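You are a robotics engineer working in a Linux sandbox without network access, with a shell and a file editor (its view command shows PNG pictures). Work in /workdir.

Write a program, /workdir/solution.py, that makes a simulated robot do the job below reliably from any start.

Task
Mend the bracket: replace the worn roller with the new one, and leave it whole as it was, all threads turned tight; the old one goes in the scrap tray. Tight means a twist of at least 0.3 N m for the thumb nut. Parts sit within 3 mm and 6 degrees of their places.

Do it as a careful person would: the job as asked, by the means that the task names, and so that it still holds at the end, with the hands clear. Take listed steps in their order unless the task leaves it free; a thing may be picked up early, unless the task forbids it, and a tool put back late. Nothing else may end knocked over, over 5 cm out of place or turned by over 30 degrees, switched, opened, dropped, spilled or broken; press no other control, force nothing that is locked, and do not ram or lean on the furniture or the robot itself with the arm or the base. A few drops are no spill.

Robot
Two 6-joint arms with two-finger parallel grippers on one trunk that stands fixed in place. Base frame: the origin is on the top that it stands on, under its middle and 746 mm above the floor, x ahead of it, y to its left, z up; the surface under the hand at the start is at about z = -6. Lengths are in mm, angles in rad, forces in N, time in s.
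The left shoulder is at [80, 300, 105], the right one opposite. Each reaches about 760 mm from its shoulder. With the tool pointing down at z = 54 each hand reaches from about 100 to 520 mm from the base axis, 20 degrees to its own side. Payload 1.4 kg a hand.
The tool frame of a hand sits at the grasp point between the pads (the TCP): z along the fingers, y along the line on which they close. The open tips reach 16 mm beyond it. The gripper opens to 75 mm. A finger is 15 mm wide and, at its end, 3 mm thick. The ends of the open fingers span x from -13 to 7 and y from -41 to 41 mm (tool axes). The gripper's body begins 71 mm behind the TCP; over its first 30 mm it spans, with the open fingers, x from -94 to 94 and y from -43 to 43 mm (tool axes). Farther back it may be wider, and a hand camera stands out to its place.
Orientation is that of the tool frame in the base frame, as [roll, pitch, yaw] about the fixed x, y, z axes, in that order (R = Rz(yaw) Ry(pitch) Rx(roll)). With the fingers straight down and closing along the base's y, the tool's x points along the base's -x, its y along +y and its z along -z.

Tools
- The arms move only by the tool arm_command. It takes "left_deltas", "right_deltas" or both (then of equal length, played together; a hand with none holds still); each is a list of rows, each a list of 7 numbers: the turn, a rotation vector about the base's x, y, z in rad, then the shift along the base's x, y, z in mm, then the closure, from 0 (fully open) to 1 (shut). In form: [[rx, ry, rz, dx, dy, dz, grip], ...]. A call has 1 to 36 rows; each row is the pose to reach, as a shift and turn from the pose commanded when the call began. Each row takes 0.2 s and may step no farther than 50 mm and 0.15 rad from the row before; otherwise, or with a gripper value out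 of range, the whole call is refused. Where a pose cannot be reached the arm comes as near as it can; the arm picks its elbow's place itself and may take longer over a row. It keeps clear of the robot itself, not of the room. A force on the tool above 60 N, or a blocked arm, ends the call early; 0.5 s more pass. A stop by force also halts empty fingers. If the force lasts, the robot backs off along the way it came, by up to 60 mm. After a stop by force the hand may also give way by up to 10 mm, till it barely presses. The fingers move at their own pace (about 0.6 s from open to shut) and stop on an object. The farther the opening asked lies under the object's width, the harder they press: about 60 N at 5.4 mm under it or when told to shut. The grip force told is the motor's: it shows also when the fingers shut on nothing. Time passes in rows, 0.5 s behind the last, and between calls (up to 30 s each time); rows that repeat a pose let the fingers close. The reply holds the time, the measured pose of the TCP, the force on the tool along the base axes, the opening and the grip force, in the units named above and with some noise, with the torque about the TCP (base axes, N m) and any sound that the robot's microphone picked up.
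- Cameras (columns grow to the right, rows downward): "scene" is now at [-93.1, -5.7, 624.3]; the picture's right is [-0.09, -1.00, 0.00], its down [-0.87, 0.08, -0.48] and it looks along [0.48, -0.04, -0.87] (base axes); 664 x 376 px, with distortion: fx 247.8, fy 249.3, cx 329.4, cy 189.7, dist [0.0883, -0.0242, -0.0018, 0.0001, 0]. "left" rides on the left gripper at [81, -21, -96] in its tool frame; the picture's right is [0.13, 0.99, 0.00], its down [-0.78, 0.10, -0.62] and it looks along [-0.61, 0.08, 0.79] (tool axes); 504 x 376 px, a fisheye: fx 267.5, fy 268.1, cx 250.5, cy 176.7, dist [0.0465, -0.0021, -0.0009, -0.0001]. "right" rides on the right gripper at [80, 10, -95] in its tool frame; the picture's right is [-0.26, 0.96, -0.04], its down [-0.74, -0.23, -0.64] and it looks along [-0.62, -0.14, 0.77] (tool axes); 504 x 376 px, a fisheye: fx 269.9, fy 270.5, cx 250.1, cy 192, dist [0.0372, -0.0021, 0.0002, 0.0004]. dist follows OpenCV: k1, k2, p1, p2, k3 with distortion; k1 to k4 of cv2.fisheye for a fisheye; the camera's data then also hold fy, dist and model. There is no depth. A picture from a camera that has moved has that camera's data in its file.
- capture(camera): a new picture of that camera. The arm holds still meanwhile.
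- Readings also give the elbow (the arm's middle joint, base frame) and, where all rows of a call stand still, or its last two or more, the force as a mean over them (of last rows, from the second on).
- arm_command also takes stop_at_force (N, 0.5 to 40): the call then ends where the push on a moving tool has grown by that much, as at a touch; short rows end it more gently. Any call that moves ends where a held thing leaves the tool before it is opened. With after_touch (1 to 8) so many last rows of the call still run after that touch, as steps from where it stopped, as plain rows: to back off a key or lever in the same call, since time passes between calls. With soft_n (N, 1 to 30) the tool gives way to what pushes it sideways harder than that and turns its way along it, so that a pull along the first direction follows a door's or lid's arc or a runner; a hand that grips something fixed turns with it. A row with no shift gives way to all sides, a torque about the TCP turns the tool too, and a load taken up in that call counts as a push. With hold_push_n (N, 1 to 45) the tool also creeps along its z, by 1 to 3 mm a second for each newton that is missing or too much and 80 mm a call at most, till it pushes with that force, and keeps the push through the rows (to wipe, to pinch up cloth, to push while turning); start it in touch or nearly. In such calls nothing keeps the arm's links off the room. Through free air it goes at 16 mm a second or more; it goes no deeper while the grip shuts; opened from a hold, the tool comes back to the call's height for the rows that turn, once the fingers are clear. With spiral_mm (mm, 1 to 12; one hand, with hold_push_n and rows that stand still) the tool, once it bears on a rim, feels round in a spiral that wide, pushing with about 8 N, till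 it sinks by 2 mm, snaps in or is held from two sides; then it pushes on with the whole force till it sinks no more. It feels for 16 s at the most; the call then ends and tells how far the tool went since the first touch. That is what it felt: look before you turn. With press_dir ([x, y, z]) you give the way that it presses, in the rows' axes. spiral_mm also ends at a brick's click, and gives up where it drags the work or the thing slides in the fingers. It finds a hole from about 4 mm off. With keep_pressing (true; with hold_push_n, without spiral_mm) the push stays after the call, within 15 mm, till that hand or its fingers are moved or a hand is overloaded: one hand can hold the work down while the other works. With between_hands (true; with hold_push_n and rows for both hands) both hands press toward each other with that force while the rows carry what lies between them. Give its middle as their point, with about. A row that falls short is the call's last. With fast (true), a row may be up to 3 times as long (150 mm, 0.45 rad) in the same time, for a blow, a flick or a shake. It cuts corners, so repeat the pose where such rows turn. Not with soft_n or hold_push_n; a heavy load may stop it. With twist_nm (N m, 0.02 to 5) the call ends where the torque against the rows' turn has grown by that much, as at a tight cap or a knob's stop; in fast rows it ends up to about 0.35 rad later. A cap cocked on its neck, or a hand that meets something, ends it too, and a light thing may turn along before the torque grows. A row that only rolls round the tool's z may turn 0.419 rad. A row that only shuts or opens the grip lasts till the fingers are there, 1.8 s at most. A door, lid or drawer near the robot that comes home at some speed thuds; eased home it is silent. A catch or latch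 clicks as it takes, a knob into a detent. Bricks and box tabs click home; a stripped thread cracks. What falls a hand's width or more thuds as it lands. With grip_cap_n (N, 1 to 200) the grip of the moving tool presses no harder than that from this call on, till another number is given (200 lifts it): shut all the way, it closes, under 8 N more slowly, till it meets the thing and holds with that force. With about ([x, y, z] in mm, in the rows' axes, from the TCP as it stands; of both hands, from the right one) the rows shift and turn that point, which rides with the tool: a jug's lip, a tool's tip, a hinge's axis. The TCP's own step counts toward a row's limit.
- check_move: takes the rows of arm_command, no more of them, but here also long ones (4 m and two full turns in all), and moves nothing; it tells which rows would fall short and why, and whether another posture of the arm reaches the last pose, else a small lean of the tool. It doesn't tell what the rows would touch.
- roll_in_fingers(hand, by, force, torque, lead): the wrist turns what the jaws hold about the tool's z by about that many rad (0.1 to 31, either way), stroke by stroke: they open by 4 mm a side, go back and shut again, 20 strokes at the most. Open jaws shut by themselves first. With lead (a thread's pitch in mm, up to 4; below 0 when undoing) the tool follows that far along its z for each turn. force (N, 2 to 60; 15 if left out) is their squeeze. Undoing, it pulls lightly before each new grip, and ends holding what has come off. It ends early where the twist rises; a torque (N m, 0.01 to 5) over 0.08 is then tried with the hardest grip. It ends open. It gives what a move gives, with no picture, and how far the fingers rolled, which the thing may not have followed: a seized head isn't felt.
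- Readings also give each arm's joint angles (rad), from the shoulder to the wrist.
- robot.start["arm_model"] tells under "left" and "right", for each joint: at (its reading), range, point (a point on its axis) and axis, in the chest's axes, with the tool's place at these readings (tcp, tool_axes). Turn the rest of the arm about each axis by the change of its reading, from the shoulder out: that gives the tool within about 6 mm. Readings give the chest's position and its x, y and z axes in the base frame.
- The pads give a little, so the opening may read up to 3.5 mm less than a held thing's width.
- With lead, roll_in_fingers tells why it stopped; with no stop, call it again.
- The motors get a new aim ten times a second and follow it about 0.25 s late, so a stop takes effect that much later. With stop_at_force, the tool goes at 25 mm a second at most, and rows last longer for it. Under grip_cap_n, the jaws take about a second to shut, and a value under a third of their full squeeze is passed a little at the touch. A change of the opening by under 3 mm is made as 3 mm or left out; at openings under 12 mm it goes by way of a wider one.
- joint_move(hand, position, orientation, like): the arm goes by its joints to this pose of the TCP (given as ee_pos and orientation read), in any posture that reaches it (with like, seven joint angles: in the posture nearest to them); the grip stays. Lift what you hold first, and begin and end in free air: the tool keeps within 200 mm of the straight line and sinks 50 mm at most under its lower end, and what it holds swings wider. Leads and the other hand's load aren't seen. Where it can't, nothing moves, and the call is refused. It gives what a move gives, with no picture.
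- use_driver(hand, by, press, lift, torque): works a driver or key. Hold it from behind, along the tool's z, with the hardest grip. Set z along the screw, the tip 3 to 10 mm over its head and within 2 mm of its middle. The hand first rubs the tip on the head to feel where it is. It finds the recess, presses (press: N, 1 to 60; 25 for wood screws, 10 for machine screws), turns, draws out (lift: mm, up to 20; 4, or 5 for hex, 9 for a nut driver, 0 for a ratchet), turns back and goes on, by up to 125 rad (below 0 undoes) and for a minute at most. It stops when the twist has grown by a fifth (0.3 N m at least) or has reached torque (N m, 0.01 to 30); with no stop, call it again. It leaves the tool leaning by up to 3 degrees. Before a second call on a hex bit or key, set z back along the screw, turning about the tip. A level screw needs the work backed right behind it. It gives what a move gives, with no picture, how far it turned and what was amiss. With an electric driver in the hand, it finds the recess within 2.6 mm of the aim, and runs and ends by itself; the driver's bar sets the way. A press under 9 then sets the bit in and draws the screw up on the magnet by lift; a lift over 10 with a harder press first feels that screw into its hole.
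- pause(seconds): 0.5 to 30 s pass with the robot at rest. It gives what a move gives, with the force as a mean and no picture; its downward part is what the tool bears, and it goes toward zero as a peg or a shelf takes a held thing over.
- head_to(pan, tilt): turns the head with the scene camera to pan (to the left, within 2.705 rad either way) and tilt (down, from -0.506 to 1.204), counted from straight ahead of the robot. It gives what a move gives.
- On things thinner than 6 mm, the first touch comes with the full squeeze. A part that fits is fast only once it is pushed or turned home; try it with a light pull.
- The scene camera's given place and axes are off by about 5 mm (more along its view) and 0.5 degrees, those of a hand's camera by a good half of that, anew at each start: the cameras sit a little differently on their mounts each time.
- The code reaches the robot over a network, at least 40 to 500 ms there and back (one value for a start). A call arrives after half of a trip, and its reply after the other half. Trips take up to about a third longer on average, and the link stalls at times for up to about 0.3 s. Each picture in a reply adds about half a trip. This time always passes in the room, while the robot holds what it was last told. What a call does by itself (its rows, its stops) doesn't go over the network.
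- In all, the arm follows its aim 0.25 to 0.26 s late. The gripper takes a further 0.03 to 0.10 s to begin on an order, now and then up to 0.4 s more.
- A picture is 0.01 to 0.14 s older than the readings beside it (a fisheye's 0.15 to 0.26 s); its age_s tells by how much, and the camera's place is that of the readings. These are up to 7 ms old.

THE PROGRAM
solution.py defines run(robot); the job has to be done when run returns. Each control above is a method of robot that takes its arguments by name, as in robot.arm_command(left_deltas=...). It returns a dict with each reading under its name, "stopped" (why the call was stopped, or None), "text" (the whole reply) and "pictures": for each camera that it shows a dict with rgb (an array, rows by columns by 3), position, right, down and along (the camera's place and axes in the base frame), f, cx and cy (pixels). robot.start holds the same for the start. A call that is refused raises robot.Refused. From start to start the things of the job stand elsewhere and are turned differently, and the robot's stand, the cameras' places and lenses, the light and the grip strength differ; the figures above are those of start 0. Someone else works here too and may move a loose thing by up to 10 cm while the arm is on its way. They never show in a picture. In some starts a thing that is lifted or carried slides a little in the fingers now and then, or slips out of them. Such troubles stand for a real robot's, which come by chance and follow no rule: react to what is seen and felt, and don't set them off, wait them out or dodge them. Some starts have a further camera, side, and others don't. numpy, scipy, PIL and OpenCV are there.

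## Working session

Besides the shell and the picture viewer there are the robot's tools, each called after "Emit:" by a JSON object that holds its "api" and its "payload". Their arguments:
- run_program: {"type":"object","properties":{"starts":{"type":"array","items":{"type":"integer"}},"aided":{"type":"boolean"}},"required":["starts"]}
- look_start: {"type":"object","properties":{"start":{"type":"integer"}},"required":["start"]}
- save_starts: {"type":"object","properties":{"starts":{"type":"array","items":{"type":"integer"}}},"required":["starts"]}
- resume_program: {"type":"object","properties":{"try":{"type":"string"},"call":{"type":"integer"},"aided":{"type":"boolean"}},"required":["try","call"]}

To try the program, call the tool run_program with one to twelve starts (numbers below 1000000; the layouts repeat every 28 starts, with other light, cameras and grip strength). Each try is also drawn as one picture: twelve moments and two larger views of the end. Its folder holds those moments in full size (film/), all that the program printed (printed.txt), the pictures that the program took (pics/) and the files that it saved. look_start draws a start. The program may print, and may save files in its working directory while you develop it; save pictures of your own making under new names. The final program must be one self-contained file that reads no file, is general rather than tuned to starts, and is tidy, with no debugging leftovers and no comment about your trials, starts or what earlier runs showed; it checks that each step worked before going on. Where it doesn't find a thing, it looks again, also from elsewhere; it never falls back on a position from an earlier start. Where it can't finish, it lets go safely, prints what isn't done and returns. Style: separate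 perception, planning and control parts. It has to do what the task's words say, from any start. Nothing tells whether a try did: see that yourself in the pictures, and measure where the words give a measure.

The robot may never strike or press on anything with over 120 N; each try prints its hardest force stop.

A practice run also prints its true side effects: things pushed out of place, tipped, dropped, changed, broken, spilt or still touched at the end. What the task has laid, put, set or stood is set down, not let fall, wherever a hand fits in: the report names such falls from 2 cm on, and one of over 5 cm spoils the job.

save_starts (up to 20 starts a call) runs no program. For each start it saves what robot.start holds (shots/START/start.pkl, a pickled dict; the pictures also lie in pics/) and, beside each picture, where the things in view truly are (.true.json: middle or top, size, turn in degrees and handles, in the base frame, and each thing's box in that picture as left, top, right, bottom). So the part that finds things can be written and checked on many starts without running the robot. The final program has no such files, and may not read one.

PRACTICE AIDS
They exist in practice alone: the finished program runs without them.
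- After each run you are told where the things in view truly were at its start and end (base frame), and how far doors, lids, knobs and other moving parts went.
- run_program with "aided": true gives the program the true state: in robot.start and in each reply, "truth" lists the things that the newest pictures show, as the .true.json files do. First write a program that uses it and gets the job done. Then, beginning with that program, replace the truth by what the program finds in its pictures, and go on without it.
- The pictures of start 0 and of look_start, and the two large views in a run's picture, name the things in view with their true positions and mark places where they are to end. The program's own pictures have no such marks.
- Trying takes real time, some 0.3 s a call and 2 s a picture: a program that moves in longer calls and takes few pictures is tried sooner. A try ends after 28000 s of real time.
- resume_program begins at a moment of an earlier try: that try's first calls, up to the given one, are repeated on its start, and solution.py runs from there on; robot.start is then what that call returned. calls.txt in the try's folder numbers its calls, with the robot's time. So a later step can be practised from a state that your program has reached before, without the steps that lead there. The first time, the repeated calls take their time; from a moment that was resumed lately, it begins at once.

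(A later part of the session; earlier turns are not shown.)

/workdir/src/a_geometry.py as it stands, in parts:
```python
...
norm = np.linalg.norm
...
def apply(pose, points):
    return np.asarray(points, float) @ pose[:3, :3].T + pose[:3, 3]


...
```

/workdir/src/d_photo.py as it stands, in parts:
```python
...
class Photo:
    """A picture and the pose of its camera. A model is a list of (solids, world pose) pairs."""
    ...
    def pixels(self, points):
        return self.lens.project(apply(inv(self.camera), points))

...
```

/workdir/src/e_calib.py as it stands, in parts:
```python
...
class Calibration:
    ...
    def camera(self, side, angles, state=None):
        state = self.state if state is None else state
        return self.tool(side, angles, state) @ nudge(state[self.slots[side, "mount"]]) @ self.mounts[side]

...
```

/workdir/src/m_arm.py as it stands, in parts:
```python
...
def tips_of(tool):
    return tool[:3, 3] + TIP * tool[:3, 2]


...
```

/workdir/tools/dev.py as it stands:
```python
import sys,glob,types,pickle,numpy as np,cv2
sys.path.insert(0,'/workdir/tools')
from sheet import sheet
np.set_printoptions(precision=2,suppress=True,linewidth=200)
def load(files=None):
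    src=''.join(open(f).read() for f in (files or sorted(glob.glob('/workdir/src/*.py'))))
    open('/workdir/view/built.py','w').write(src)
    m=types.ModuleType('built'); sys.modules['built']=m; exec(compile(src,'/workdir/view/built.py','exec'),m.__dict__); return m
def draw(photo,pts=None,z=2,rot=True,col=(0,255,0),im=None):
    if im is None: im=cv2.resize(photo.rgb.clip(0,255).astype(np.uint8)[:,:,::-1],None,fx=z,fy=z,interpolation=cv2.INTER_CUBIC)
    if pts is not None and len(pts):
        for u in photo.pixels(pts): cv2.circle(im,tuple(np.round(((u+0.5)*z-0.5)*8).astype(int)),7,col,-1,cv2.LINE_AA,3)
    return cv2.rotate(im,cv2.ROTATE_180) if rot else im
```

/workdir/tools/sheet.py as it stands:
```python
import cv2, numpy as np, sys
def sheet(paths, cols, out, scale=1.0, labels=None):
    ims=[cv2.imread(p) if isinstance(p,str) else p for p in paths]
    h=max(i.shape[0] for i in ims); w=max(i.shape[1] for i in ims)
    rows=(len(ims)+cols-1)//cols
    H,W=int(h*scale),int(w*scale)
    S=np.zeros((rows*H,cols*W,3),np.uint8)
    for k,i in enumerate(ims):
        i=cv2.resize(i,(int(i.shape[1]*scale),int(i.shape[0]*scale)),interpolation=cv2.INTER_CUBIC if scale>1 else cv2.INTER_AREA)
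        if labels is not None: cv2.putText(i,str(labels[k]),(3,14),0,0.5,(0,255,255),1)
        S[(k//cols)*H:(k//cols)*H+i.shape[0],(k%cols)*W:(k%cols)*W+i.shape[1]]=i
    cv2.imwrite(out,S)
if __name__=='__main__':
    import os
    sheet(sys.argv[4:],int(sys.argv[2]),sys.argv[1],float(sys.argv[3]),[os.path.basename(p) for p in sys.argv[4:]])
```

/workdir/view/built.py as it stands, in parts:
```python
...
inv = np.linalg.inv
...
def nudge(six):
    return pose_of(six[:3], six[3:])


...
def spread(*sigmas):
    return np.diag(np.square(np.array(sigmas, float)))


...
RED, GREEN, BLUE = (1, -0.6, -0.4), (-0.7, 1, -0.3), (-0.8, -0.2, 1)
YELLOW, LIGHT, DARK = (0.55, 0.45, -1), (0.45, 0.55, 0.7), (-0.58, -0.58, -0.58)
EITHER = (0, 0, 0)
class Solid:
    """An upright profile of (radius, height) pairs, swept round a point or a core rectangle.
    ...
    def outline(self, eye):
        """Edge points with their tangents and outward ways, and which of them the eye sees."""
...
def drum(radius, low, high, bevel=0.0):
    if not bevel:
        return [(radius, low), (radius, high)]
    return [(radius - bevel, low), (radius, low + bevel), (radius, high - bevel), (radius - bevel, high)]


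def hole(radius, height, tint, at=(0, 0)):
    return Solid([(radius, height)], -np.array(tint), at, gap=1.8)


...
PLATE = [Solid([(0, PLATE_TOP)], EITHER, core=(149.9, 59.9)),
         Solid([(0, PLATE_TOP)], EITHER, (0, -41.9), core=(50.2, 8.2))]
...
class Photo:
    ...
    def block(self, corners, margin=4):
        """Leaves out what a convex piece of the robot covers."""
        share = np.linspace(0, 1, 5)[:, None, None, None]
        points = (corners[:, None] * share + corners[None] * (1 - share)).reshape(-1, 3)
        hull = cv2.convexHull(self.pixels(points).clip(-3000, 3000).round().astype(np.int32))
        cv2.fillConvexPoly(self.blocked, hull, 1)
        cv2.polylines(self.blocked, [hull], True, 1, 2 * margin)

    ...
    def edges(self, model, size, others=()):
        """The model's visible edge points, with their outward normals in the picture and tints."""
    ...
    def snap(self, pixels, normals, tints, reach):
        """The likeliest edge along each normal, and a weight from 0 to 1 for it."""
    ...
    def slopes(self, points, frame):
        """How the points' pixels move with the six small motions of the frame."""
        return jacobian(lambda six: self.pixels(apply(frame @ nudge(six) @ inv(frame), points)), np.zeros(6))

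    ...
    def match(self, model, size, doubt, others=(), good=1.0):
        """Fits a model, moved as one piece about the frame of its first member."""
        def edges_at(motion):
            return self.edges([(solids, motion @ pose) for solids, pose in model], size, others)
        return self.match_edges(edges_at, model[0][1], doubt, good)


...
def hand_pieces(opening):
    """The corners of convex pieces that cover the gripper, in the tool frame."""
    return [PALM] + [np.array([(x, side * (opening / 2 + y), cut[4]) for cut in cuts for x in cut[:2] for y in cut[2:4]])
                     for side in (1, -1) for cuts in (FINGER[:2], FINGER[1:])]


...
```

Emit:
{"api": "run_program", "payload": {"starts": [19], "aided": true}}

```text
start 19: the program ran to its end; ended at 603 s after 410 calls; force stops 0; side effects: none; picture: runs/007_start19/film.png
truly, at the start (base frame, mm): bracket plate middle [320.0, -123.0, 48.0], turned -80.0 degrees; new roller middle [404.0, -357.0, 8.0], turned -69.0 degrees; roller middle [336.0, -211.0, 31.0], turned -80.0 degrees; nylon spacer middle [304.0, -34.0, 56.0], turned -80.0 degrees; axle brace middle [320.0, -123.0, 71.0], turned -80.0 degrees; idler arm middle [311.0, -74.0, 88.0], turned -80.0 degrees; damping bush middle [336.0, -211.0, 83.0], turned -80.0 degrees; retaining ring middle [304.0, -34.0, 46.0], turned -80.0 degrees; retaining ring middle [336.0, -211.0, 46.0], turned -80.0 degrees; thumb nut middle [304.0, -34.0, 97.0], turned -80.0 degrees; thumb nut middle [336.0, -211.0, 97.0], turned -80.0 degrees; worn roller middle [304.0, -34.0, 31.0], turned -80.0 degrees; scrap top [483.0, 239.0, 1.0], turned -99.0 degrees; scrap tray middle [483.0, 239.0, 10.0], turned -99.0 degrees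; leaflet middle [662.0, -284.0, 126.0], turned -84.0 degrees
truly, at the end (base frame, mm): bracket plate middle [319.0, -123.0, 48.0], turned -79.0 degrees; new roller middle [404.0, -357.0, 8.0], turned -69.0 degrees; roller middle [336.0, -211.0, 31.0], turned -79.0 degrees; nylon spacer middle [183.0, -464.0, 2.0], turned -178.0 degrees; nylon spacer middle [336.0, -211.0, 56.0], turned -79.0 degrees; axle brace middle [466.0, -200.0, 5.0], turned -80.0 degrees; idler arm middle [446.0, -30.0, 13.0], turned -80.0 degrees; damping bush middle [237.0, -401.0, 1.0], turned -155.0 degrees; damping bush middle [214.0, -434.0, 1.0], turned -142.0 degrees; retaining ring middle [148.0, -486.0, 1.0], turned 173.0 degrees; retaining ring middle [336.0, -211.0, 46.0], turned -79.0 degrees; thumb nut middle [263.0, -323.0, 6.0], turned -26.0 degrees; thumb nut middle [256.0, -364.0, 6.0], turned 2.0 degrees; worn roller middle [80.0, -504.0, 8.0], turned 150.0 degrees; scrap top [483.0, 239.0, 1.0], turned -99.0 degrees; scrap tray middle [483.0, 239.0, 10.0], turned -99.0 degrees
120.25  -79.08] 0.9449
[([319.0, -123.0, 48.0], -79.0, 0)]
look 59 held ring 0 0.0 [0. 0. 0. 0. 0. 0.] [ 322.69 -120.25  -79.08] 0.9449
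down tips [ 344.26 -250.35    1.63] lag [-5.48 -4.4   1.94 -5.3  -0.92 -7.74] F [ 0.7 -1.3  2.7] T [-0.04  0.04 -0.01] open 26.2 11.5
look 60 table ring 0 0.0 [0. 0. 0. 0. 0. 0.] [ 322.69 -120.25  -79.08] 0.9449
look 61 bare worn 407 0.93 [ 0.13 -1.23 -0.29 -0.21 -0.15  0.5 ] [ 322.69 -120.29  -79.09] 0.9447
look 62 bare worn 186 0.95 [-0.53 -1.61  0.35 -0.19 -0.17  0.62] [ 322.71 -120.28  -79.07] 0.9448
look 63 bare worn 395 0.99 [ 0.73 -1.11 -0.06 -0.14 -0.16  0.47] [ 322.72 -120.26  -79.06] 0.9449
look 64 bare worn 337 0.94 [ 1.15 -0.86 -0.15 -0.07 -0.16  0.43] [ 322.74 -120.2   -79.04] 0.9451
look 65 bare worn 330 0.96 [ 0.75 -0.91 -0.28 -0.06 -0.1   0.33] [ 322.74 -120.15  -79.02] 0.9451
look 66 before worn 344 0.94 [ 0.54 -0.95 -0.25 -0.19 -0.21  0.45] [ 322.77 -120.2   -79.03] 0.9451
pre tips [-95.14  -0.75  34.35] lag [ 0.34 -4.14  5.69 -8.45  1.8   2.03] F [0.8 1.6 1.7] T [-0.04  0.05  0.01] open 69.1 0.1
look 67 at worn 228 0.83 [-0.1  -1.45 -0.5  -0.27 -0.21  0.69] [ 322.83 -120.17  -78.96] 0.9451
grip tips [-95.25  -1.27  32.45] lag [  0.41  -2.    10.14 -11.92  -0.2    4.11] F [ 0.3  0.1 -0.1] T [ 0.04  0.01 -0.01] open 52.1 13.8
lift tips [-95.26  -1.03  41.81] lag [ 1.86  7.45  9.07 -9.55 -1.27 -2.11] F [ 0.2 -0.7 -1. ] T [ 0.04  0.01 -0.02] open 52.1 14.2
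up tips [-94.92  -1.36 130.17] lag [  1.97   0.91  18.11 -10.45   0.32   1.59] F [-1.1 -0.7 -2.2] T [0.01 0.01 0.  ] open 52.1 14.1
look 68 up worn 281 0.88 [-0.62 -1.16  0.28 -0.11 -0.14  0.56] [ 322.84 -120.19  -78.96] 0.9451
[([319.0, -123.0, 48.0], -79.0, 0)]
look 69 held worn 0 0.0 [0. 0. 0. 0. 0. 0.] [ 322.84 -120.19  -78.96] 0.9451
down tips [ 350.73 -326.15   10.54] lag [ 0.77 -4.03  2.77 -6.26  3.9  -3.1 ] F [ 0.5 -0.4  1.2] T [-0.02  0.01 -0.05] open 52.1 14.1
look 70 table worn 0 0.0 [0. 0. 0. 0. 0. 0.] [ 322.84 -120.19  -78.96] 0.9451
look 71 bare post 346 0.95 [ 0.42 -0.74 -0.06 -0.13 -0.14  0.38] [ 322.85 -120.17  -78.95] 0.9451
look 72 bare post 125 0.96 [-0.69 -1.19  0.24 -0.13 -0.18  0.62] [ 322.88 -120.16  -78.93] 0.9451
look 73 bare post 340 0.99 [ 0.78 -0.98 -0.07 -0.13 -0.14  0.36] [ 322.91 -120.12  -78.92] 0.9452
look 74 bare post 316 0.97 [ 0.74 -0.94 -0.04 -0.08 -0.11  0.4 ] [ 322.96 -120.04  -78.9 ] 0.9454
look 75 bare post 293 0.98 [ 0.75 -0.99 -0.2  -0.07 -0.08  0.32] [ 322.99 -119.96  -78.87] 0.9454
real 646 in calls 625 cpu 14
```

```bash
cd /workdir && grep CHECK runs/007_start19/printed.txt | sed 's/right hand//g' | python -c "
import sys,ast
for l in sys.stdin:
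    h,r=l.split('[',1); o=ast.literal_eval('['+r); print(h,['X' if 'short' in t and 'body' in t else ('s' if 'short by' in t else '.') for t in o])
print(o[0])"; grep -v "CHECK\|^look" runs/007_start19/printed.txt | cut -c1-170 | sed -n '15,19p;36,100p'
```

```text
CHECK 130 -1.6  ['X', 'X', 'X', 'X']
CHECK 130 -0.8  ['X', '.', '.', '.']
CHECK 130 0  ['X', 'X', 'X', 'X']
CHECK 130 0.8  ['X', 'X', 'X', 'X']
CHECK 130 1.6  ['X', '.', 'X', 'X']
CHECK 150 -1.6  ['X', '.', '.', 'X']
CHECK 150 -0.8  ['.', '.', '.', '.']
CHECK 150 0  ['X', 'X', 'X', 'X']
CHECK 150 0.8  ['X', '.', '.', 'X']
CHECK 150 1.6  ['.', '.', '.', 'X']
CHECK 170 -1.6  ['.', '.', '.', '.']
CHECK 170 -0.8  ['.', '.', '.', '.']
CHECK 170 0  ['.', '.', '.', '.']
CHECK 170 0.8  ['X', '.', '.', '.']
CHECK 170 1.6  ['.', '.', '.', '.']
CHECK 190 -1.6  ['.', '.', '.', '.']
CHECK 190 -0.8  ['.', '.', '.', '.']
CHECK 190 0  ['.', '.', '.', '.']
CHECK 190 0.8  ['.', '.', '.', '.']
CHECK 190 1.6  ['.', '.', '.', '.']
CHECK 210 -1.6  ['.', '.', '.', '.']
CHECK 210 -0.8  ['.', '.', '.', '.']
CHECK 210 0  ['.', '.', '.', '.']
CHECK 210 0.8  ['.', '.', '.', '.']
CHECK 210 1.6  ['.', '.', '.', '.']
every row is in reach
grip tips [-96.11  -0.69 106.02] lag [ 2.55  3.41  0.81 -0.91 -1.76  1.01] F [-0.7 -0.2  1.7] T [-0.06  0.01  0.04] open 26.9 13.8
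pull tips [-93.4    0.14 107.1 ] lag [ -1.11  11.23  16.56 -14.24   4.     9.63] F [-1.  -1.5 -3.7] T [ 0.09 -0.24 -0.04] open 26.9 12.6
grip tips [-96.    -0.67 106.13] lag [ 3.6   0.02  6.91 -6.94  0.9   1.06] F [-1.7 -1.2 -0.2] T [ 0.08 -0.16  0.05] open 26.9 13.7
pull tips [-94.08   0.06 108.01] lag [-4.11 13.73 10.55 -9.56 -4.95  5.3 ] F [ 0.5 -0.1 -0.5] T [ 0.06 -0.12 -0.04] open 26.9 13.2
grip tips [-95.37  -0.5  107.43] lag [-0.39  0.72  4.36 -3.64 -3.86 -2.06] F [-0.7  0.8  0. ] T [-0.04  0.13  0.03] open 26.9 13.7
grip tips [ 94.85  -0.37 104.85] lag [ 0.35  2.67  4.41 -3.57 -0.32 -0.72] F [ 0.4  0.1 -0.9] T [ 0.01 -0.01  0.  ] open 28.6 9.5
pull tips [ 96.58  -0.8  105.99] lag [ -3.86  13.08  18.83 -16.85   0.14   4.2 ] F [ 0.4 -0.9 -4.5] T [ 0.   -0.16 -0.04] open 28.6 9.6
grip tips [ 94.73  -0.45 105.49] lag [ 1.19  1.21  5.84 -4.59  0.46  1.13] F [0.8 0.8 0.5] T [-0.01 -0.02  0.  ] open 28.3 9.6
pull tips [ 97.23  -0.78 106.43] lag [ -5.84  12.07  20.71 -18.68   0.2    5.19] F [ 0.6 -1.7 -3.4] T [ 0.02 -0.09  0.02] open 28.3 9.3
grip tips [ 94.88  -0.14 106.24] lag [ 0.15  2.35  4.29 -4.1  -0.49  0.05] F [ 0.2 -0.3 -0.1] T [0.   0.04 0.  ] open 28.1 14.0
pull tips [ 97.38  -0.43 106.98] lag [ -6.36   9.45  23.88 -23.19   0.61   5.53] F [-0.8 -0.7 -2.3] T [ 0.06 -0.16 -0.02] open 27.8 14.3
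grip tips [ 94.37  -0.47 106.66] lag [ 2.12 -0.75  8.32 -7.06  0.17  1.99] F [ 0.5  0.4 -0.6] T [-0.01  0.   -0.02] open 27.6 8.9
pull tips [ 96.89  -0.7  107.64] lag [ -0.72  11.15  23.02 -21.99   7.14  12.53] F [-1.2 -1.6 -5.8] T [ 0.12 -0.2  -0.02] open 27.4 13.4
grip tips [ 94.55  -0.07 107.1 ] lag [ 1.02  0.84  7.47 -7.72 -0.78  0.85] F [-0.2 -0.3  1.4] T [ 0.02 -0.04 -0.03] open 27.1 11.6
pull tips [ 96.55  -0.72 113.15] lag [ -2.95  -0.57  16.58 -13.1    1.67  -2.31] F [ 0.8 -0.3 -0.1] T [ 0.   -0.01  0.01] open 26.9 10.9
down tips [ 237.99 -114.99    5.77] lag [ 0.81 -2.73  4.83 -9.69  0.77  2.26] F [ 0.1 -1.  -0.5] T [ 0.02  0.03 -0.01] open 26.9 10.3
pre tips [-95.15   0.11  89.62] lag [ 0.4  -3.12 -0.03 -2.28  1.09  4.03] F [-0.8  1.  -0.2] T [-0.01  0.05  0.  ] open 36.0 0.0
grip tips [-95.77   0.08  88.81] lag [ 0.63 -2.57  1.05 -3.96 -0.83  1.25] F [ 1.2 -0.2  2.7] T [-0.02 -0.03 -0.01] open 20.6 12.4
lift tips [-95.88  -0.39  98.95] lag [  3.18  -0.73  10.49 -10.6    2.02   2.47] F [ 0.3 -0.1 -0.1] T [-0.01 -0.03 -0.01] open 20.6 11.9
up tips [-95.38   0.07 131.05] lag [ 1.37  8.93  2.41 -2.35  1.78  2.26] F [-1.2 -2.2 -1.5] T [-0.02 -0.03 -0.04] open 20.6 12.2
[([320.0, -123.0, 48.0], -79.0, 0)]
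down tips [ 274.03 -140.69    0.64] lag [  0.38  -3.52   6.31 -10.22   1.52  -5.51] F [-0.7  0.  -1.1] T [0.   0.02 0.03] open 20.6 12.7
pre tips [94.77  0.11 89.92] lag [-0.22 -6.37  5.63 -6.86 -2.57  0.4 ] F [-0.2 -0.4  0.4] T [ 0.    0.02 -0.03] open 36.7 0.0
grip tips [95.57  0.03 86.87] lag [ -0.74   0.64   9.25 -10.56   0.55  -0.13] F [-0.1  0.7  0.2] T [-0.01  0.    0.04] open 22.1 14.6
lift tips [95.43 -0.95 96.33] lag [  0.2    2.26  17.35 -14.77   1.24  -2.25] F [-0.4 -0.2 -0.4] T [0.03 0.02 0.  ] open 20.4 13.6
up tips [ 95.09  -0.69 132.01] lag [ 1.02  1.4  10.27 -6.85  1.22 -1.43] F [ 0.9  0.8 -0.6] T [-0.01  0.01  0.01] open 20.4 13.1
[([320.0, -123.0, 48.0], -79.0, 0)]
down tips [ 304.31 -171.6     0.88] lag [-2.21  0.52  1.82 -5.41 -0.33 -3.59] F [-0.7 -0.6  0.6] T [-0.03 -0.01 -0.04] open 20.4 13.3
pre tips [-52.27  -0.96  80.65] lag [ 2.94 -3.15  7.7  -6.36  3.05  6.22] F [0.3 1.8 0.4] T [ 0.01 -0.01  0.03] open 38.9 0.0
grip tips [-50.51  -0.11  79.2 ] lag [-1.61 -2.31 12.94 -9.81  3.62  1.78] F [-0.7 -1.5  0.4] T [-0.02 -0.05  0.01] open 27.8 29.9
lift tips [-51.45  -0.41  88.79] lag [  1.16   0.41  15.87 -14.17   3.04   0.28] F [ 0.  -0.3 -0.1] T [ 0.   -0.02 -0.01] open 24.2 32.2
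up tips [-52.4    0.   130.68] lag [  2.94  -0.08  17.01 -15.74   3.67   0.03] F [-0.2  0.  -1.7] T [-0.03  0.    0.  ] open 24.2 31.4
[([320.0, -123.0, 48.0], -79.0, 0)]
[([311.0, -74.0, 135.0], -80.0, 1)]
down tips [-72.47 148.76   1.23] lag [ 2.09 -2.72  4.9  -3.61 -5.75  2.92] F [-2.5 -3.3 -0.1] T [0.   0.   0.01] open 24.2 32.0
pre tips [ 0.61 -1.03 71.07] lag [-2.84 -6.9   9.98 -5.43 -0.49  3.72] F [-0.1  0.5  0.5] T [ 0.01  0.   -0.02] open 45.4 0.0
grip tips [ 0.67 -0.88 68.55] lag [ -2.82  -7.56  20.23 -17.33  -0.32   1.66] F [-0.3 -1.1  0.2] T [ 0.09 -0.03  0.04] open 28.1 40.2
lift tips [ 0.77 -1.44 78.07] lag [ -0.05   0.43  18.4  -14.57  -0.58  -0.2 ] F [-0.6 -0.2 -0.8] T [ 0.   -0.02  0.01] open 28.1 39.8
up tips [  1.53   0.16 128.22] lag [ -3.27   5.69  19.13 -15.24   1.06  -2.15] F [-1.7 -1.6 -2.2] T [ 0.   -0.03 -0.03] open 28.1 40.1
[([320.0, -123.0, 48.0], -79.0, 0)]
[([320.0, -122.0, 127.0], -79.0, 1)]
down tips [109.81 137.8    0.07] lag [-2.47  0.44 -2.43  6.41 -8.85 -1.43] F [-0.4  1.1  3.8] T [ 0.06 -0.08 -0.05] open 28.1 39.8
pre tips [-95.59  -0.52  59.57] lag [  0.71 -11.9   16.84 -14.67  -0.48   8.13] F [0.6 0.4 0.2] T [-0.03 -0.01 -0.03] open 36.0 0.0
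grip tips [-94.91  -0.59  57.59] lag [ -0.18  -5.97  16.15 -13.2   -2.15  -1.76] F [ 0.3  0.3 -0.6] T [ 0.01 -0.01  0.  ] open 19.9 9.7
lift tips [-95.05  -1.5   67.06] lag [  1.61  -2.77  21.17 -17.3   -2.2   -1.94] F [-0.6 -1.2 -0.6] T [0.02 0.   0.02] open 19.9 10.0
up tips [-95.56  -0.11 129.95] lag [ 1.25  7.38  8.94 -7.61 -0.55 -0.72] F [2.8 1.4 1. ] T [ 0.    0.02 -0.02] open 19.9 9.9
[([320.0, -123.0, 48.0], -79.0, 0)]
down tips [ 328.02 -209.65    1.42] lag [ -3.35  -5.25   8.7  -13.22   0.7   -5.75] F [-0.6 -0.1  0.7] T [-0.01  0.03  0.04] open 19.9 9.5
pre tips [-95.27  -1.18  51.61] lag [ 0.85 -8.47  7.52 -3.02 -2.06  5.27] F [ 0.  -0.3  0.2] T [-0.01  0.02  0.03] open 44.6 0.0
grip tips [-94.92  -0.66  49.26] lag [  0.78  -6.8   13.75 -11.04   0.01   2.21] F [0.3 1.2 1.3] T [-0.02  0.07  0.  ] open 26.4 12.7
lift tips [-94.12  -1.27  49.82] lag [  0.51  11.97  30.4  -29.82   0.92   2.75] F [-1.4 -1.1 -6.3] T [ 0.02 -0.01 -0.04] open 26.4 12.3
   # 269 None ['heard: pop']
up tips [-94.85  -0.35 129.69] lag [  0.24   2.35  17.5  -12.74   0.55   3.05] F [-0.1 -0.5 -1.1] T [-0.03  0.04  0.02] open 26.2 11.9
[([319.0, -123.0, 48.0], -79.0, 0)]
down tips [ 344.26 -250.35    1.63] lag [-5.48 -4.4   1.94 -5.3  -0.92 -7.74] F [ 0.7 -1.3  2.7] T [-0.04  0.04 -0.01] open 26.2 11.5
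pre tips [-95.14  -0.75  34.35] lag [ 0.34 -4.14  5.69 -8.45  1.8   2.03] F [0.8 1.6 1.7] T [-0.04  0.05  0.01] open 69.1 0.1
grip tips [-95.25  -1.27  32.45] lag [  0.41  -2.    10.14 -11.92  -0.2    4.11] F [ 0.3  0.1 -0.1] T [ 0.04  0.01 -0.01] open 52.1 13.8
lift tips [-95.26  -1.03  41.81] lag [ 1.86  7.45  9.07 -9.55 -1.27 -2.11] F [ 0.2 -0.7 -1. ] T [ 0.04  0.01 -0.02] open 52.1 14.2
up tips [-94.92  -1.36 130.17] lag [  1.97   0.91  18.11 -10.45   0.32   1.59] F [-1.1 -0.7 -2.2] T [0.01 0.01 0.  ] open 52.1 14.1
[([319.0, -123.0, 48.0], -79.0, 0)]
down tips [ 350.73 -326.15   10.54] lag [ 0.77 -4.03  2.77 -6.26  3.9  -3.1 ] F [ 0.5 -0.4  1.2] T [-0.02  0.01 -0.05] open 52.1 14.1
real 646 in calls 625 cpu 14
```

```bash
cd /workdir && cat > tools/vs.py <<'E'
import sys,pickle,cv2,numpy as np
sys.path.insert(0,'/workdir/tools')
from sheet import sheet
V=pickle.load(open(sys.argv[1]+'/views.pkl','rb'))
if len(sys.argv)==2: print([(i,v['tag']) for i,v in enumerate(V)])
else:
    ids=[int(a) for a in sys.argv[4:]]
    sheet([cv2.rotate(V[i]['pic']['rgb'][:,:,::-1].copy(),cv2.ROTATE_180) for i in ids],int(sys.argv[2]),'/workdir/view/s.png',float(sys.argv[3]),[f"{i} {V[i]['tag']}" for i in ids])
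E
python tools/vs.py runs/007_start19
```

```text
[(0, 'cal'), (1, 'cal'), (2, 'cal'), (3, 'cal'), (4, 'cal'), (5, 'nut'), (6, 'held nut'), (7, 'table nut'), (8, 'nut'), (9, 'held nut'), (10, 'table nut'), (11, 'before bushA'), (12, 'at bushA'), (13, 'up bushA'), (14, 'held bush'), (15, 'table bush'), (16, 'before bushB'), (17, 'at bushB'), (18, 'up bushB'), (19, 'held bush'), (20, 'table bush'), (21, 'bare idler'), (22, 'bare idler'), (23, 'bare idler'), (24, 'bare idler'), (25, 'bare idler'), (26, 'before idler'), (27, 'at idler'), (28, 'up idler'), (29, 'held idler'), (30, 'table idler'), (31, 'bare brace'), (32, 'bare brace'), (33, 'bare brace'), (34, 'bare brace'), (35, 'bare brace'), (36, 'before brace'), (37, 'at brace'), (38, 'up brace'), (39, 'held brace'), (40, 'table brace'), (41, 'bare spacer'), (42, 'bare spacer'), (43, 'bare spacer'), (44, 'bare spacer'), (45, 'bare spacer'), (46, 'before spacerA'), (47, 'at spacerA'), (48, 'up spacerA'), (49, 'held spacer'), (50, 'table spacer'), (51, 'bare ring'), (52, 'bare ring'), (53, 'bare ring'), (54, 'bare ring'), (55, 'bare ring'), (56, 'before ringA'), (57, 'at ringA'), (58, 'up ringA'), (59, 'held ring'), (60, 'table ring'), (61, 'bare worn'), (62, 'bare worn'), (63, 'bare worn'), (64, 'bare worn'), (65, 'bare worn'), (66, 'before worn'), (67, 'at worn'), (68, 'up worn'), (69, 'held worn'), (70, 'table worn'), (71, 'bare post'), (72, 'bare post'), (73, 'bare post'), (74, 'bare post'), (75, 'bare post')]
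```

```bash
cd /workdir && python tools/vs.py runs/007_start19 3 1.2 6 13 21 28 30 31 38 40 71
```

```text
(no output)
```

View /workdir/view/s.png

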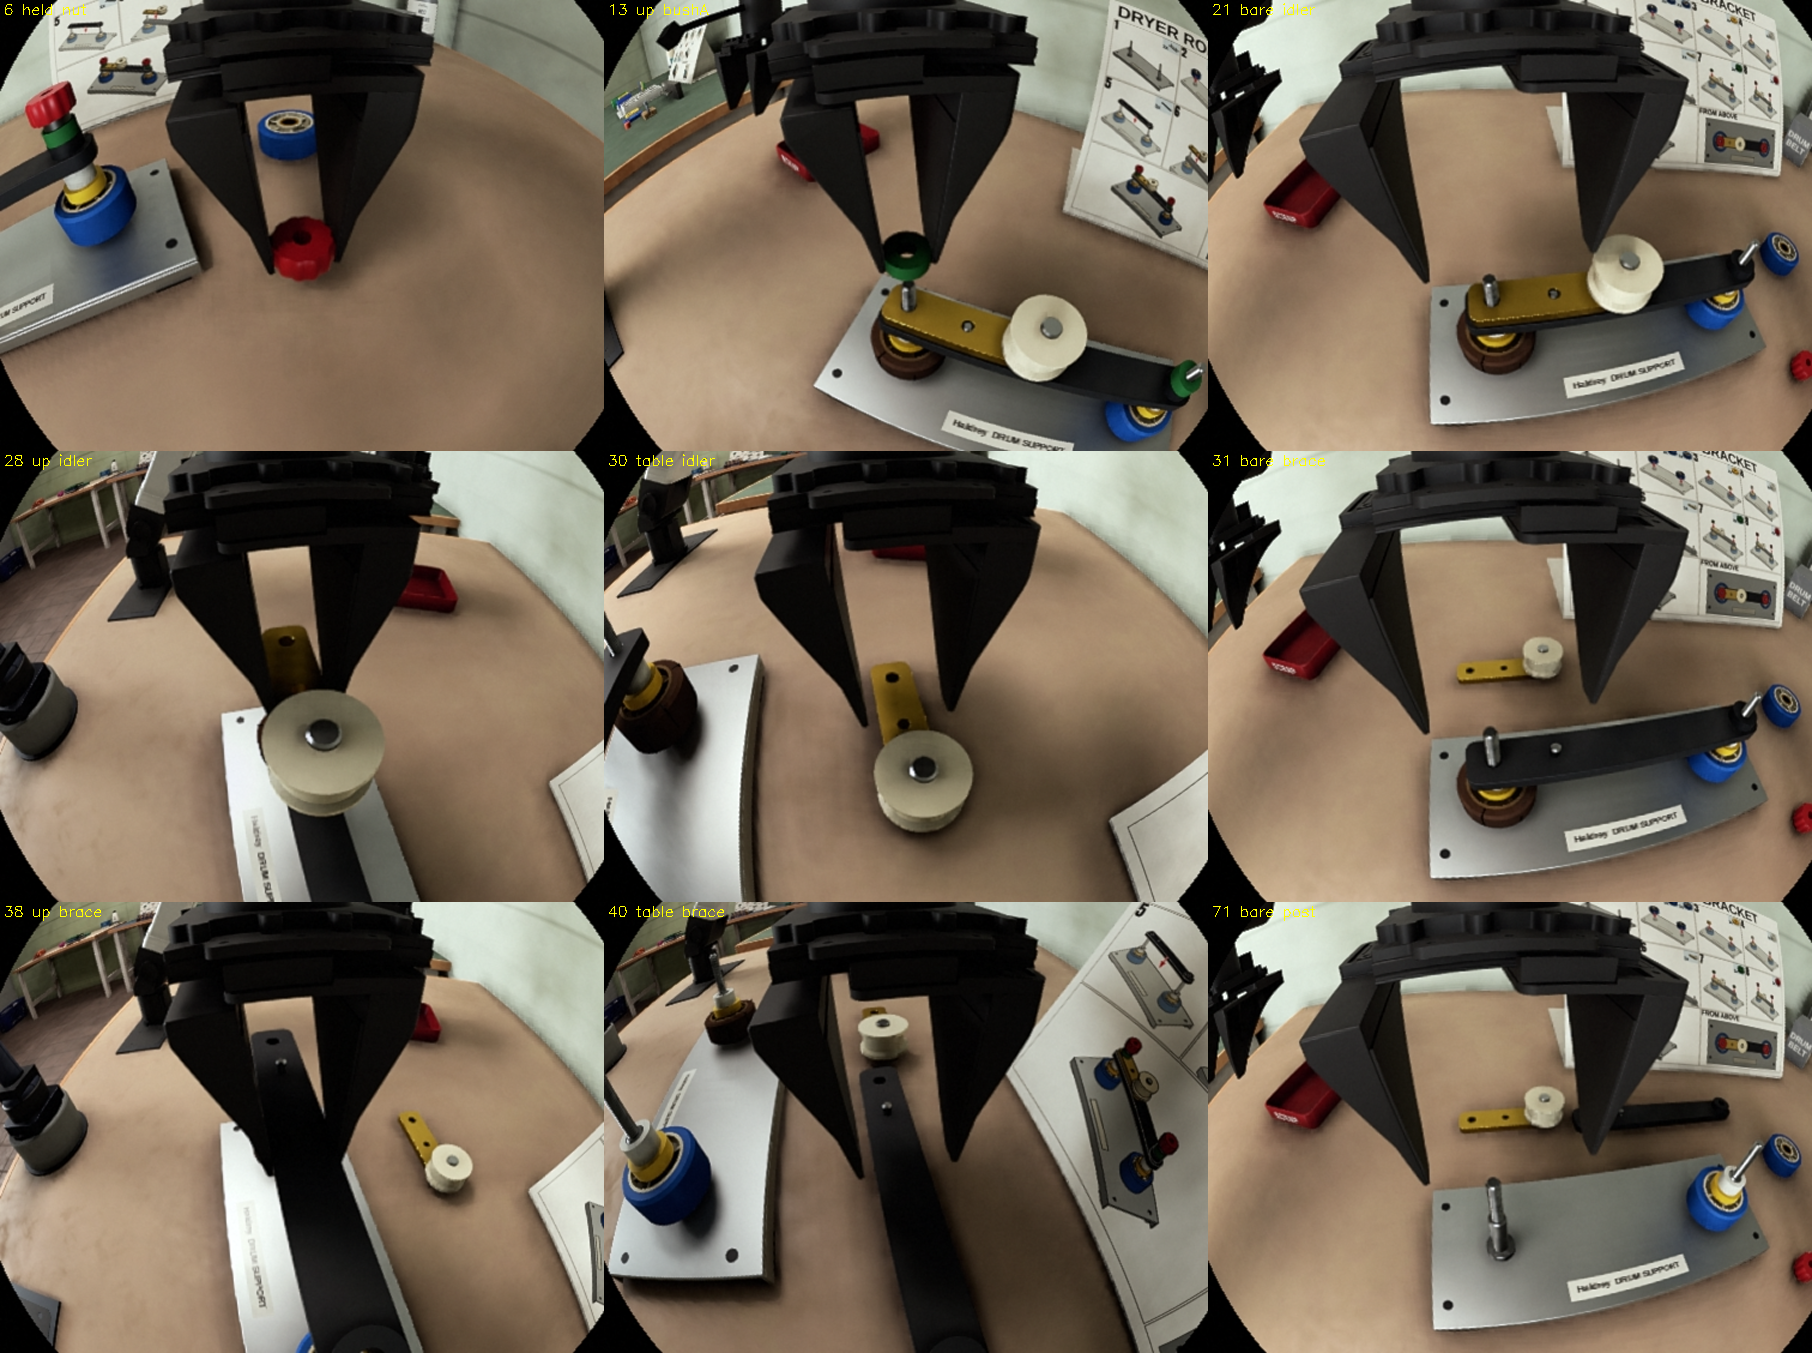

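```bash
cd /workdir && cat > tools/zoom.py <<'E'
import sys; sys.path.insert(0,'/workdir/tools')
from dev import *
M=load()
def rectified(pic,camera,point,half,px=300):
    """pinhole view centred on a world point, half width in mm, world z up"""
    ph=M.Photo(pic,camera); z=point-camera[:3,3]; z/=np.linalg.norm(z); x=np.cross(z,[0,0,1]); x/=np.linalg.norm(x); y=np.cross(z,x)
    g=np.linspace(-half,half,px); P=point+g[None,:,None]*x+g[:,None,None]*y
    im=cv2.remap(pic['rgb'],ph.pixels(P).astype(np.float32),None,cv2.INTER_CUBIC)[:,:,::-1].copy()
    d=np.linalg.norm(point-camera[:3,3])
    def to(Q):
        q=Q-camera[:3,3]; return (np.stack([q@x,q@y],-1)/(q@z)[...,None]*d/half+1)*(px-1)/2
    return im,to
def gam(im,g=0.6): return (255*(im/255.)**g).astype(np.uint8)
if __name__=='__main__':
    V=pickle.load(open('/workdir/runs/007_start19/views.pkl','rb')); ims=[];lab=[]
    def B(i,x,z,h): v=V[i]; ims.append(gam(rectified(v['pic'],v['camera'],M.apply(v['bracket'],np.array([x,0,z])*v['size']),h)[0],.7)); lab.append(f"{i} {v['tag']} {h}")
    def H(i,h,dz=0): v=V[i]; ims.append(gam(rectified(v['pic'],v['camera'],M.tips_of(v['tool'])+[0,0,5+dz],h)[0],.6)); lab.append(f"{i} {v['tag']} {h}")
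    B(72,-95,62,45);B(72,-95,100,15);B(72,-95,55,20);B(32,-75,88,35);B(34,95,92,25);B(52,-95,58,32);B(62,-95,50,32);B(42,-95,66,25)
    H(6,22);H(14,22);H(49,22);H(59,22);H(69,35);H(7,22,-35);B(5,-95,103,25)
    sheet(ims,5,'/workdir/view/s.png',1,lab)
E
python tools/zoom.py
```

```text
(no output)
```

View /workdir/view/s.png

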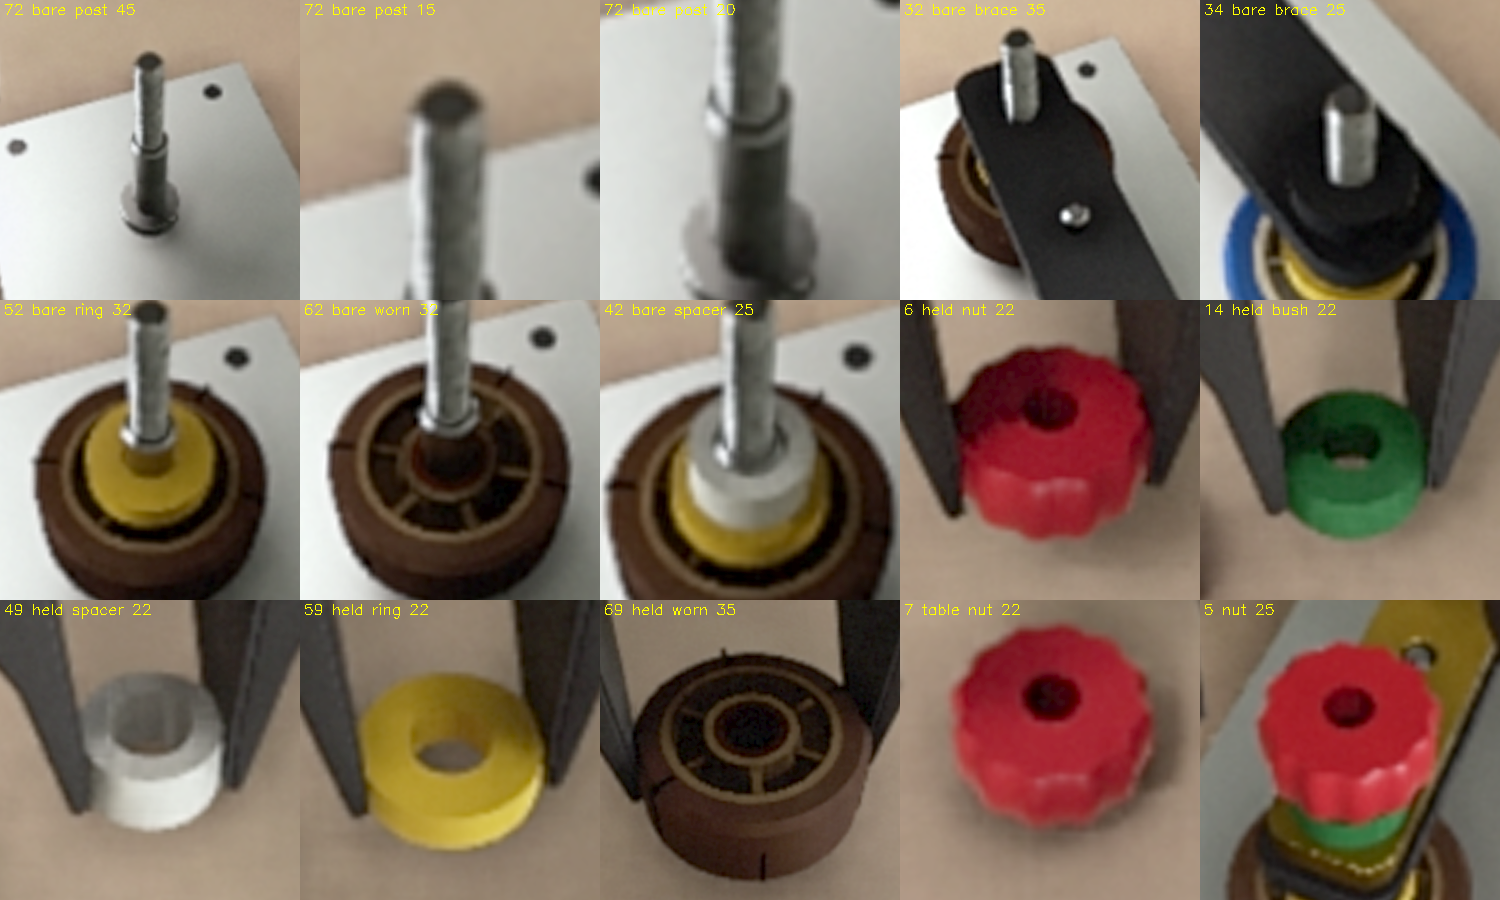

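```bash
cd /workdir && cat > tools/geo3.py <<'E'
import sys; sys.path.insert(0,'/workdir/tools')
from zoom import *
from built import *
V=pickle.load(open('/workdir/runs/007_start19/views.pkl','rb'))
P=dict(cr=12,cz=23.5,sr=6,sz=66,tr=4,tz=109,px=95,
 rr=27.7,r0=23.5,r1=47.7,gr=14.3,g0=48,g1=56,pr=11,p0=56,p1=68,bx=100.9,by=3.9,br=10.8,b0=69,b1=78.6,bossr=12,bossz=87,pinx=-57.9,pinr=2.5,pinz=86,
 ix=-58,ihx=45,ihy=7,ir=6,i0=79,i1=87,ihr=3.45,ur=21.05,u0=87.8,u1=110,ux=-15.9,hr=11.3,h0=87,h1=96,nr=14.65,n0=102.2,n1=116,nh=3.85)
def shapes(p):
    class N: pass
    n=N(); n.__dict__.update(p); x=n.px
    S={'plate':PLATE[:6]+[Solid(drum(n.tr,n.sz,n.tz),EITHER,(q*x,0),gap=1.5) for q in (-1,1)]+[Solid(drum(n.sr,n.cz,n.sz),EITHER,(q*x,0),gap=2) for q in (-1,1)]+[Solid(drum(n.cr,14.9,n.cz),EITHER,(q*x,0)) for q in (-1,1)],
     'worn':[Solid(drum(n.rr,n.r0,n.r1,2),DARK,(-x,0))],'roller':[Solid(drum(n.rr,n.r0,n.r1,2),BLUE,(x,0))],
     'brace':[Solid(drum(n.br,n.b0,n.b1),DARK,core=(n.bx,n.by)),Solid(drum(n.bossr,n.b1,n.bossz),EITHER,(x,0)),Solid(drum(n.pinr,n.b1,n.pinz),LIGHT,(n.pinx,0),gap=1.5)],
     'idler':[Solid(drum(n.ir,n.i0,n.i1),YELLOW,(n.ix,0),core=(n.ihx,n.ihy)),hole(n.ihr,n.i1,YELLOW,(n.pinx,0)),Solid(drum(n.ur,n.u0,n.u1),LIGHT,(n.ux,0))]}
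    for q,k in ((-1,'A'),(1,'B')):
        S['ring'+k]=[Solid(drum(n.gr,n.g0,n.g1),YELLOW,(q*x,0),gap=2)]; S['spacer'+k]=[Solid(drum(n.pr,n.p0,n.p1),LIGHT,(q*x,0),gap=2)]
        S['bush'+k]=[Solid(drum(n.hr,n.h0,n.h1),GREEN,(q*x,0),gap=2)]; S['nut'+k]=[Solid(drum(n.nr,n.n0,n.n1,1),RED,(q*x,0)),hole(n.nh,n.n1,RED,(q*x,0))]
    return S
def model(S,v,B): return [(S['plate']+sum((S[k] for k in v['on']),[]),B)]
def allpts(mod,ph,s):
    solids,pose=mod[0]; eye=apply(inv(pose),ph.camera[:3,3])/s
    return apply(pose,np.concatenate([q.outline(eye)[0] for q in solids])*s)
use=[v for v in V if v['tag'].split()[0] in('cal','bare','before')]
for v in use:
    v['ph']=ph=Photo(v['pic'],v['camera']); v['B']=v['bracket']
    for c in hand_pieces(v['opening']): ph.block(apply(v['tool'],c))
names=list(P); P0=np.array([P[k] for k in names],float); s=0.944
for it,reach in enumerate((4,3,3,2,2,2)):
    S=shapes(P); SS=[shapes({**P,k:P[k]+1e-5}) for k in names]
    A=np.eye(len(names))/1.5**2; b=A@(P0-[P[k] for k in names])
    for v in use:
        ph=v['ph']; m=ph.match(model(S,v,v['B']),s,spread(2,2,2,.01,.01,.01),good=0); v['B']=v['B']@nudge(m.offset)
        mod=model(S,v,v['B']); pts,nr,ti=ph.edges(mod,s); px=ph.pixels(pts); f,t=ph.snap(px,nr,ti,reach)
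        al=allpts(mod,ph,s); idx=[np.argmin(np.abs(al-q).sum(1)) for q in pts]
        J=np.stack([((ph.pixels(allpts(model(q,v,v['B']),ph,s)[idx])-px)*nr).sum(1)/1e-5 for q in SS],1)
        K=(ph.slopes(pts,v['B'])*nr[...,None]).sum(1); r=((f-px)*nr).sum(1); w=t/(1+(r/(.4*reach))**2)**1.5/0.3
        Ki=inv(K.T*w@K+inv(spread(2,2,2,.01,.01,.01))); C=J.T*w@K
        A+=J.T*w@J-C@Ki@C.T; b+=J.T*w@r-C@Ki@(K.T*w@r)
    d=np.linalg.solve(A,b); P={k:P[k]+x for k,x in zip(names,d)}
print(', '.join(f'{k}={P[k]:.2f}({e:.2f})' for k,e in zip(names,np.sqrt(np.diag(inv(A))))))
S=shapes(P); ims=[]
for i,x,z,h in ((72,-95,62,45),(72,-95,100,15),(32,-75,88,35),(34,95,92,25),(52,-95,58,32),(42,-95,66,25),(22,-70,88,42),(11,-95,90,25)):
    v=V[i]; im,to=rectified(v['pic'],v['camera'],apply(v['B'],np.array([x,0,z])*s),h,380); im=gam(im,.6)
    for u in to(v['ph'].edges(model(S,v,v['B']),s)[0]): cv2.circle(im,tuple(u.round().astype(int)),1,(0,255,0),-1)
    ims.append(im)
sheet(ims,4,'/workdir/view/s.png')
E
time python tools/geo3.py
```

```text
cr=10.78(0.07), cz=23.57(0.25), sr=5.80(0.06), sz=66.70(0.14), tr=3.76(0.03), tz=107.39(0.08), px=95.12(0.02), rr=27.78(0.02), r0=22.92(0.08), r1=47.53(0.06), gr=14.67(0.02), g0=48.00(0.08), g1=56.36(0.13), pr=11.07(0.03), p0=55.75(0.10), p1=67.94(0.10), bx=100.66(0.22), by=3.42(0.28), br=11.27(0.29), b0=68.44(0.14), b1=78.46(0.10), bossr=12.00(0.06), bossz=86.58(0.18), pinx=-58.12(0.07), pinr=2.77(0.10), pinz=85.37(0.25), ix=-57.45(1.07), ihx=44.45(1.07), ihy=5.53(0.39), ir=7.31(0.40), i0=78.44(0.18), i1=86.39(0.11), ihr=3.55(0.04), ur=21.00(0.03), u0=87.37(0.12), u1=109.82(0.09), ux=-15.95(0.05), hr=11.44(0.06), h0=86.58(0.16), h1=95.26(0.24), nr=14.51(0.05), n0=101.14(0.15), n1=115.37(0.10), nh=3.93(0.05)
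real	1m4.529s
user	1m8.166s
sys	0m0.144s
```

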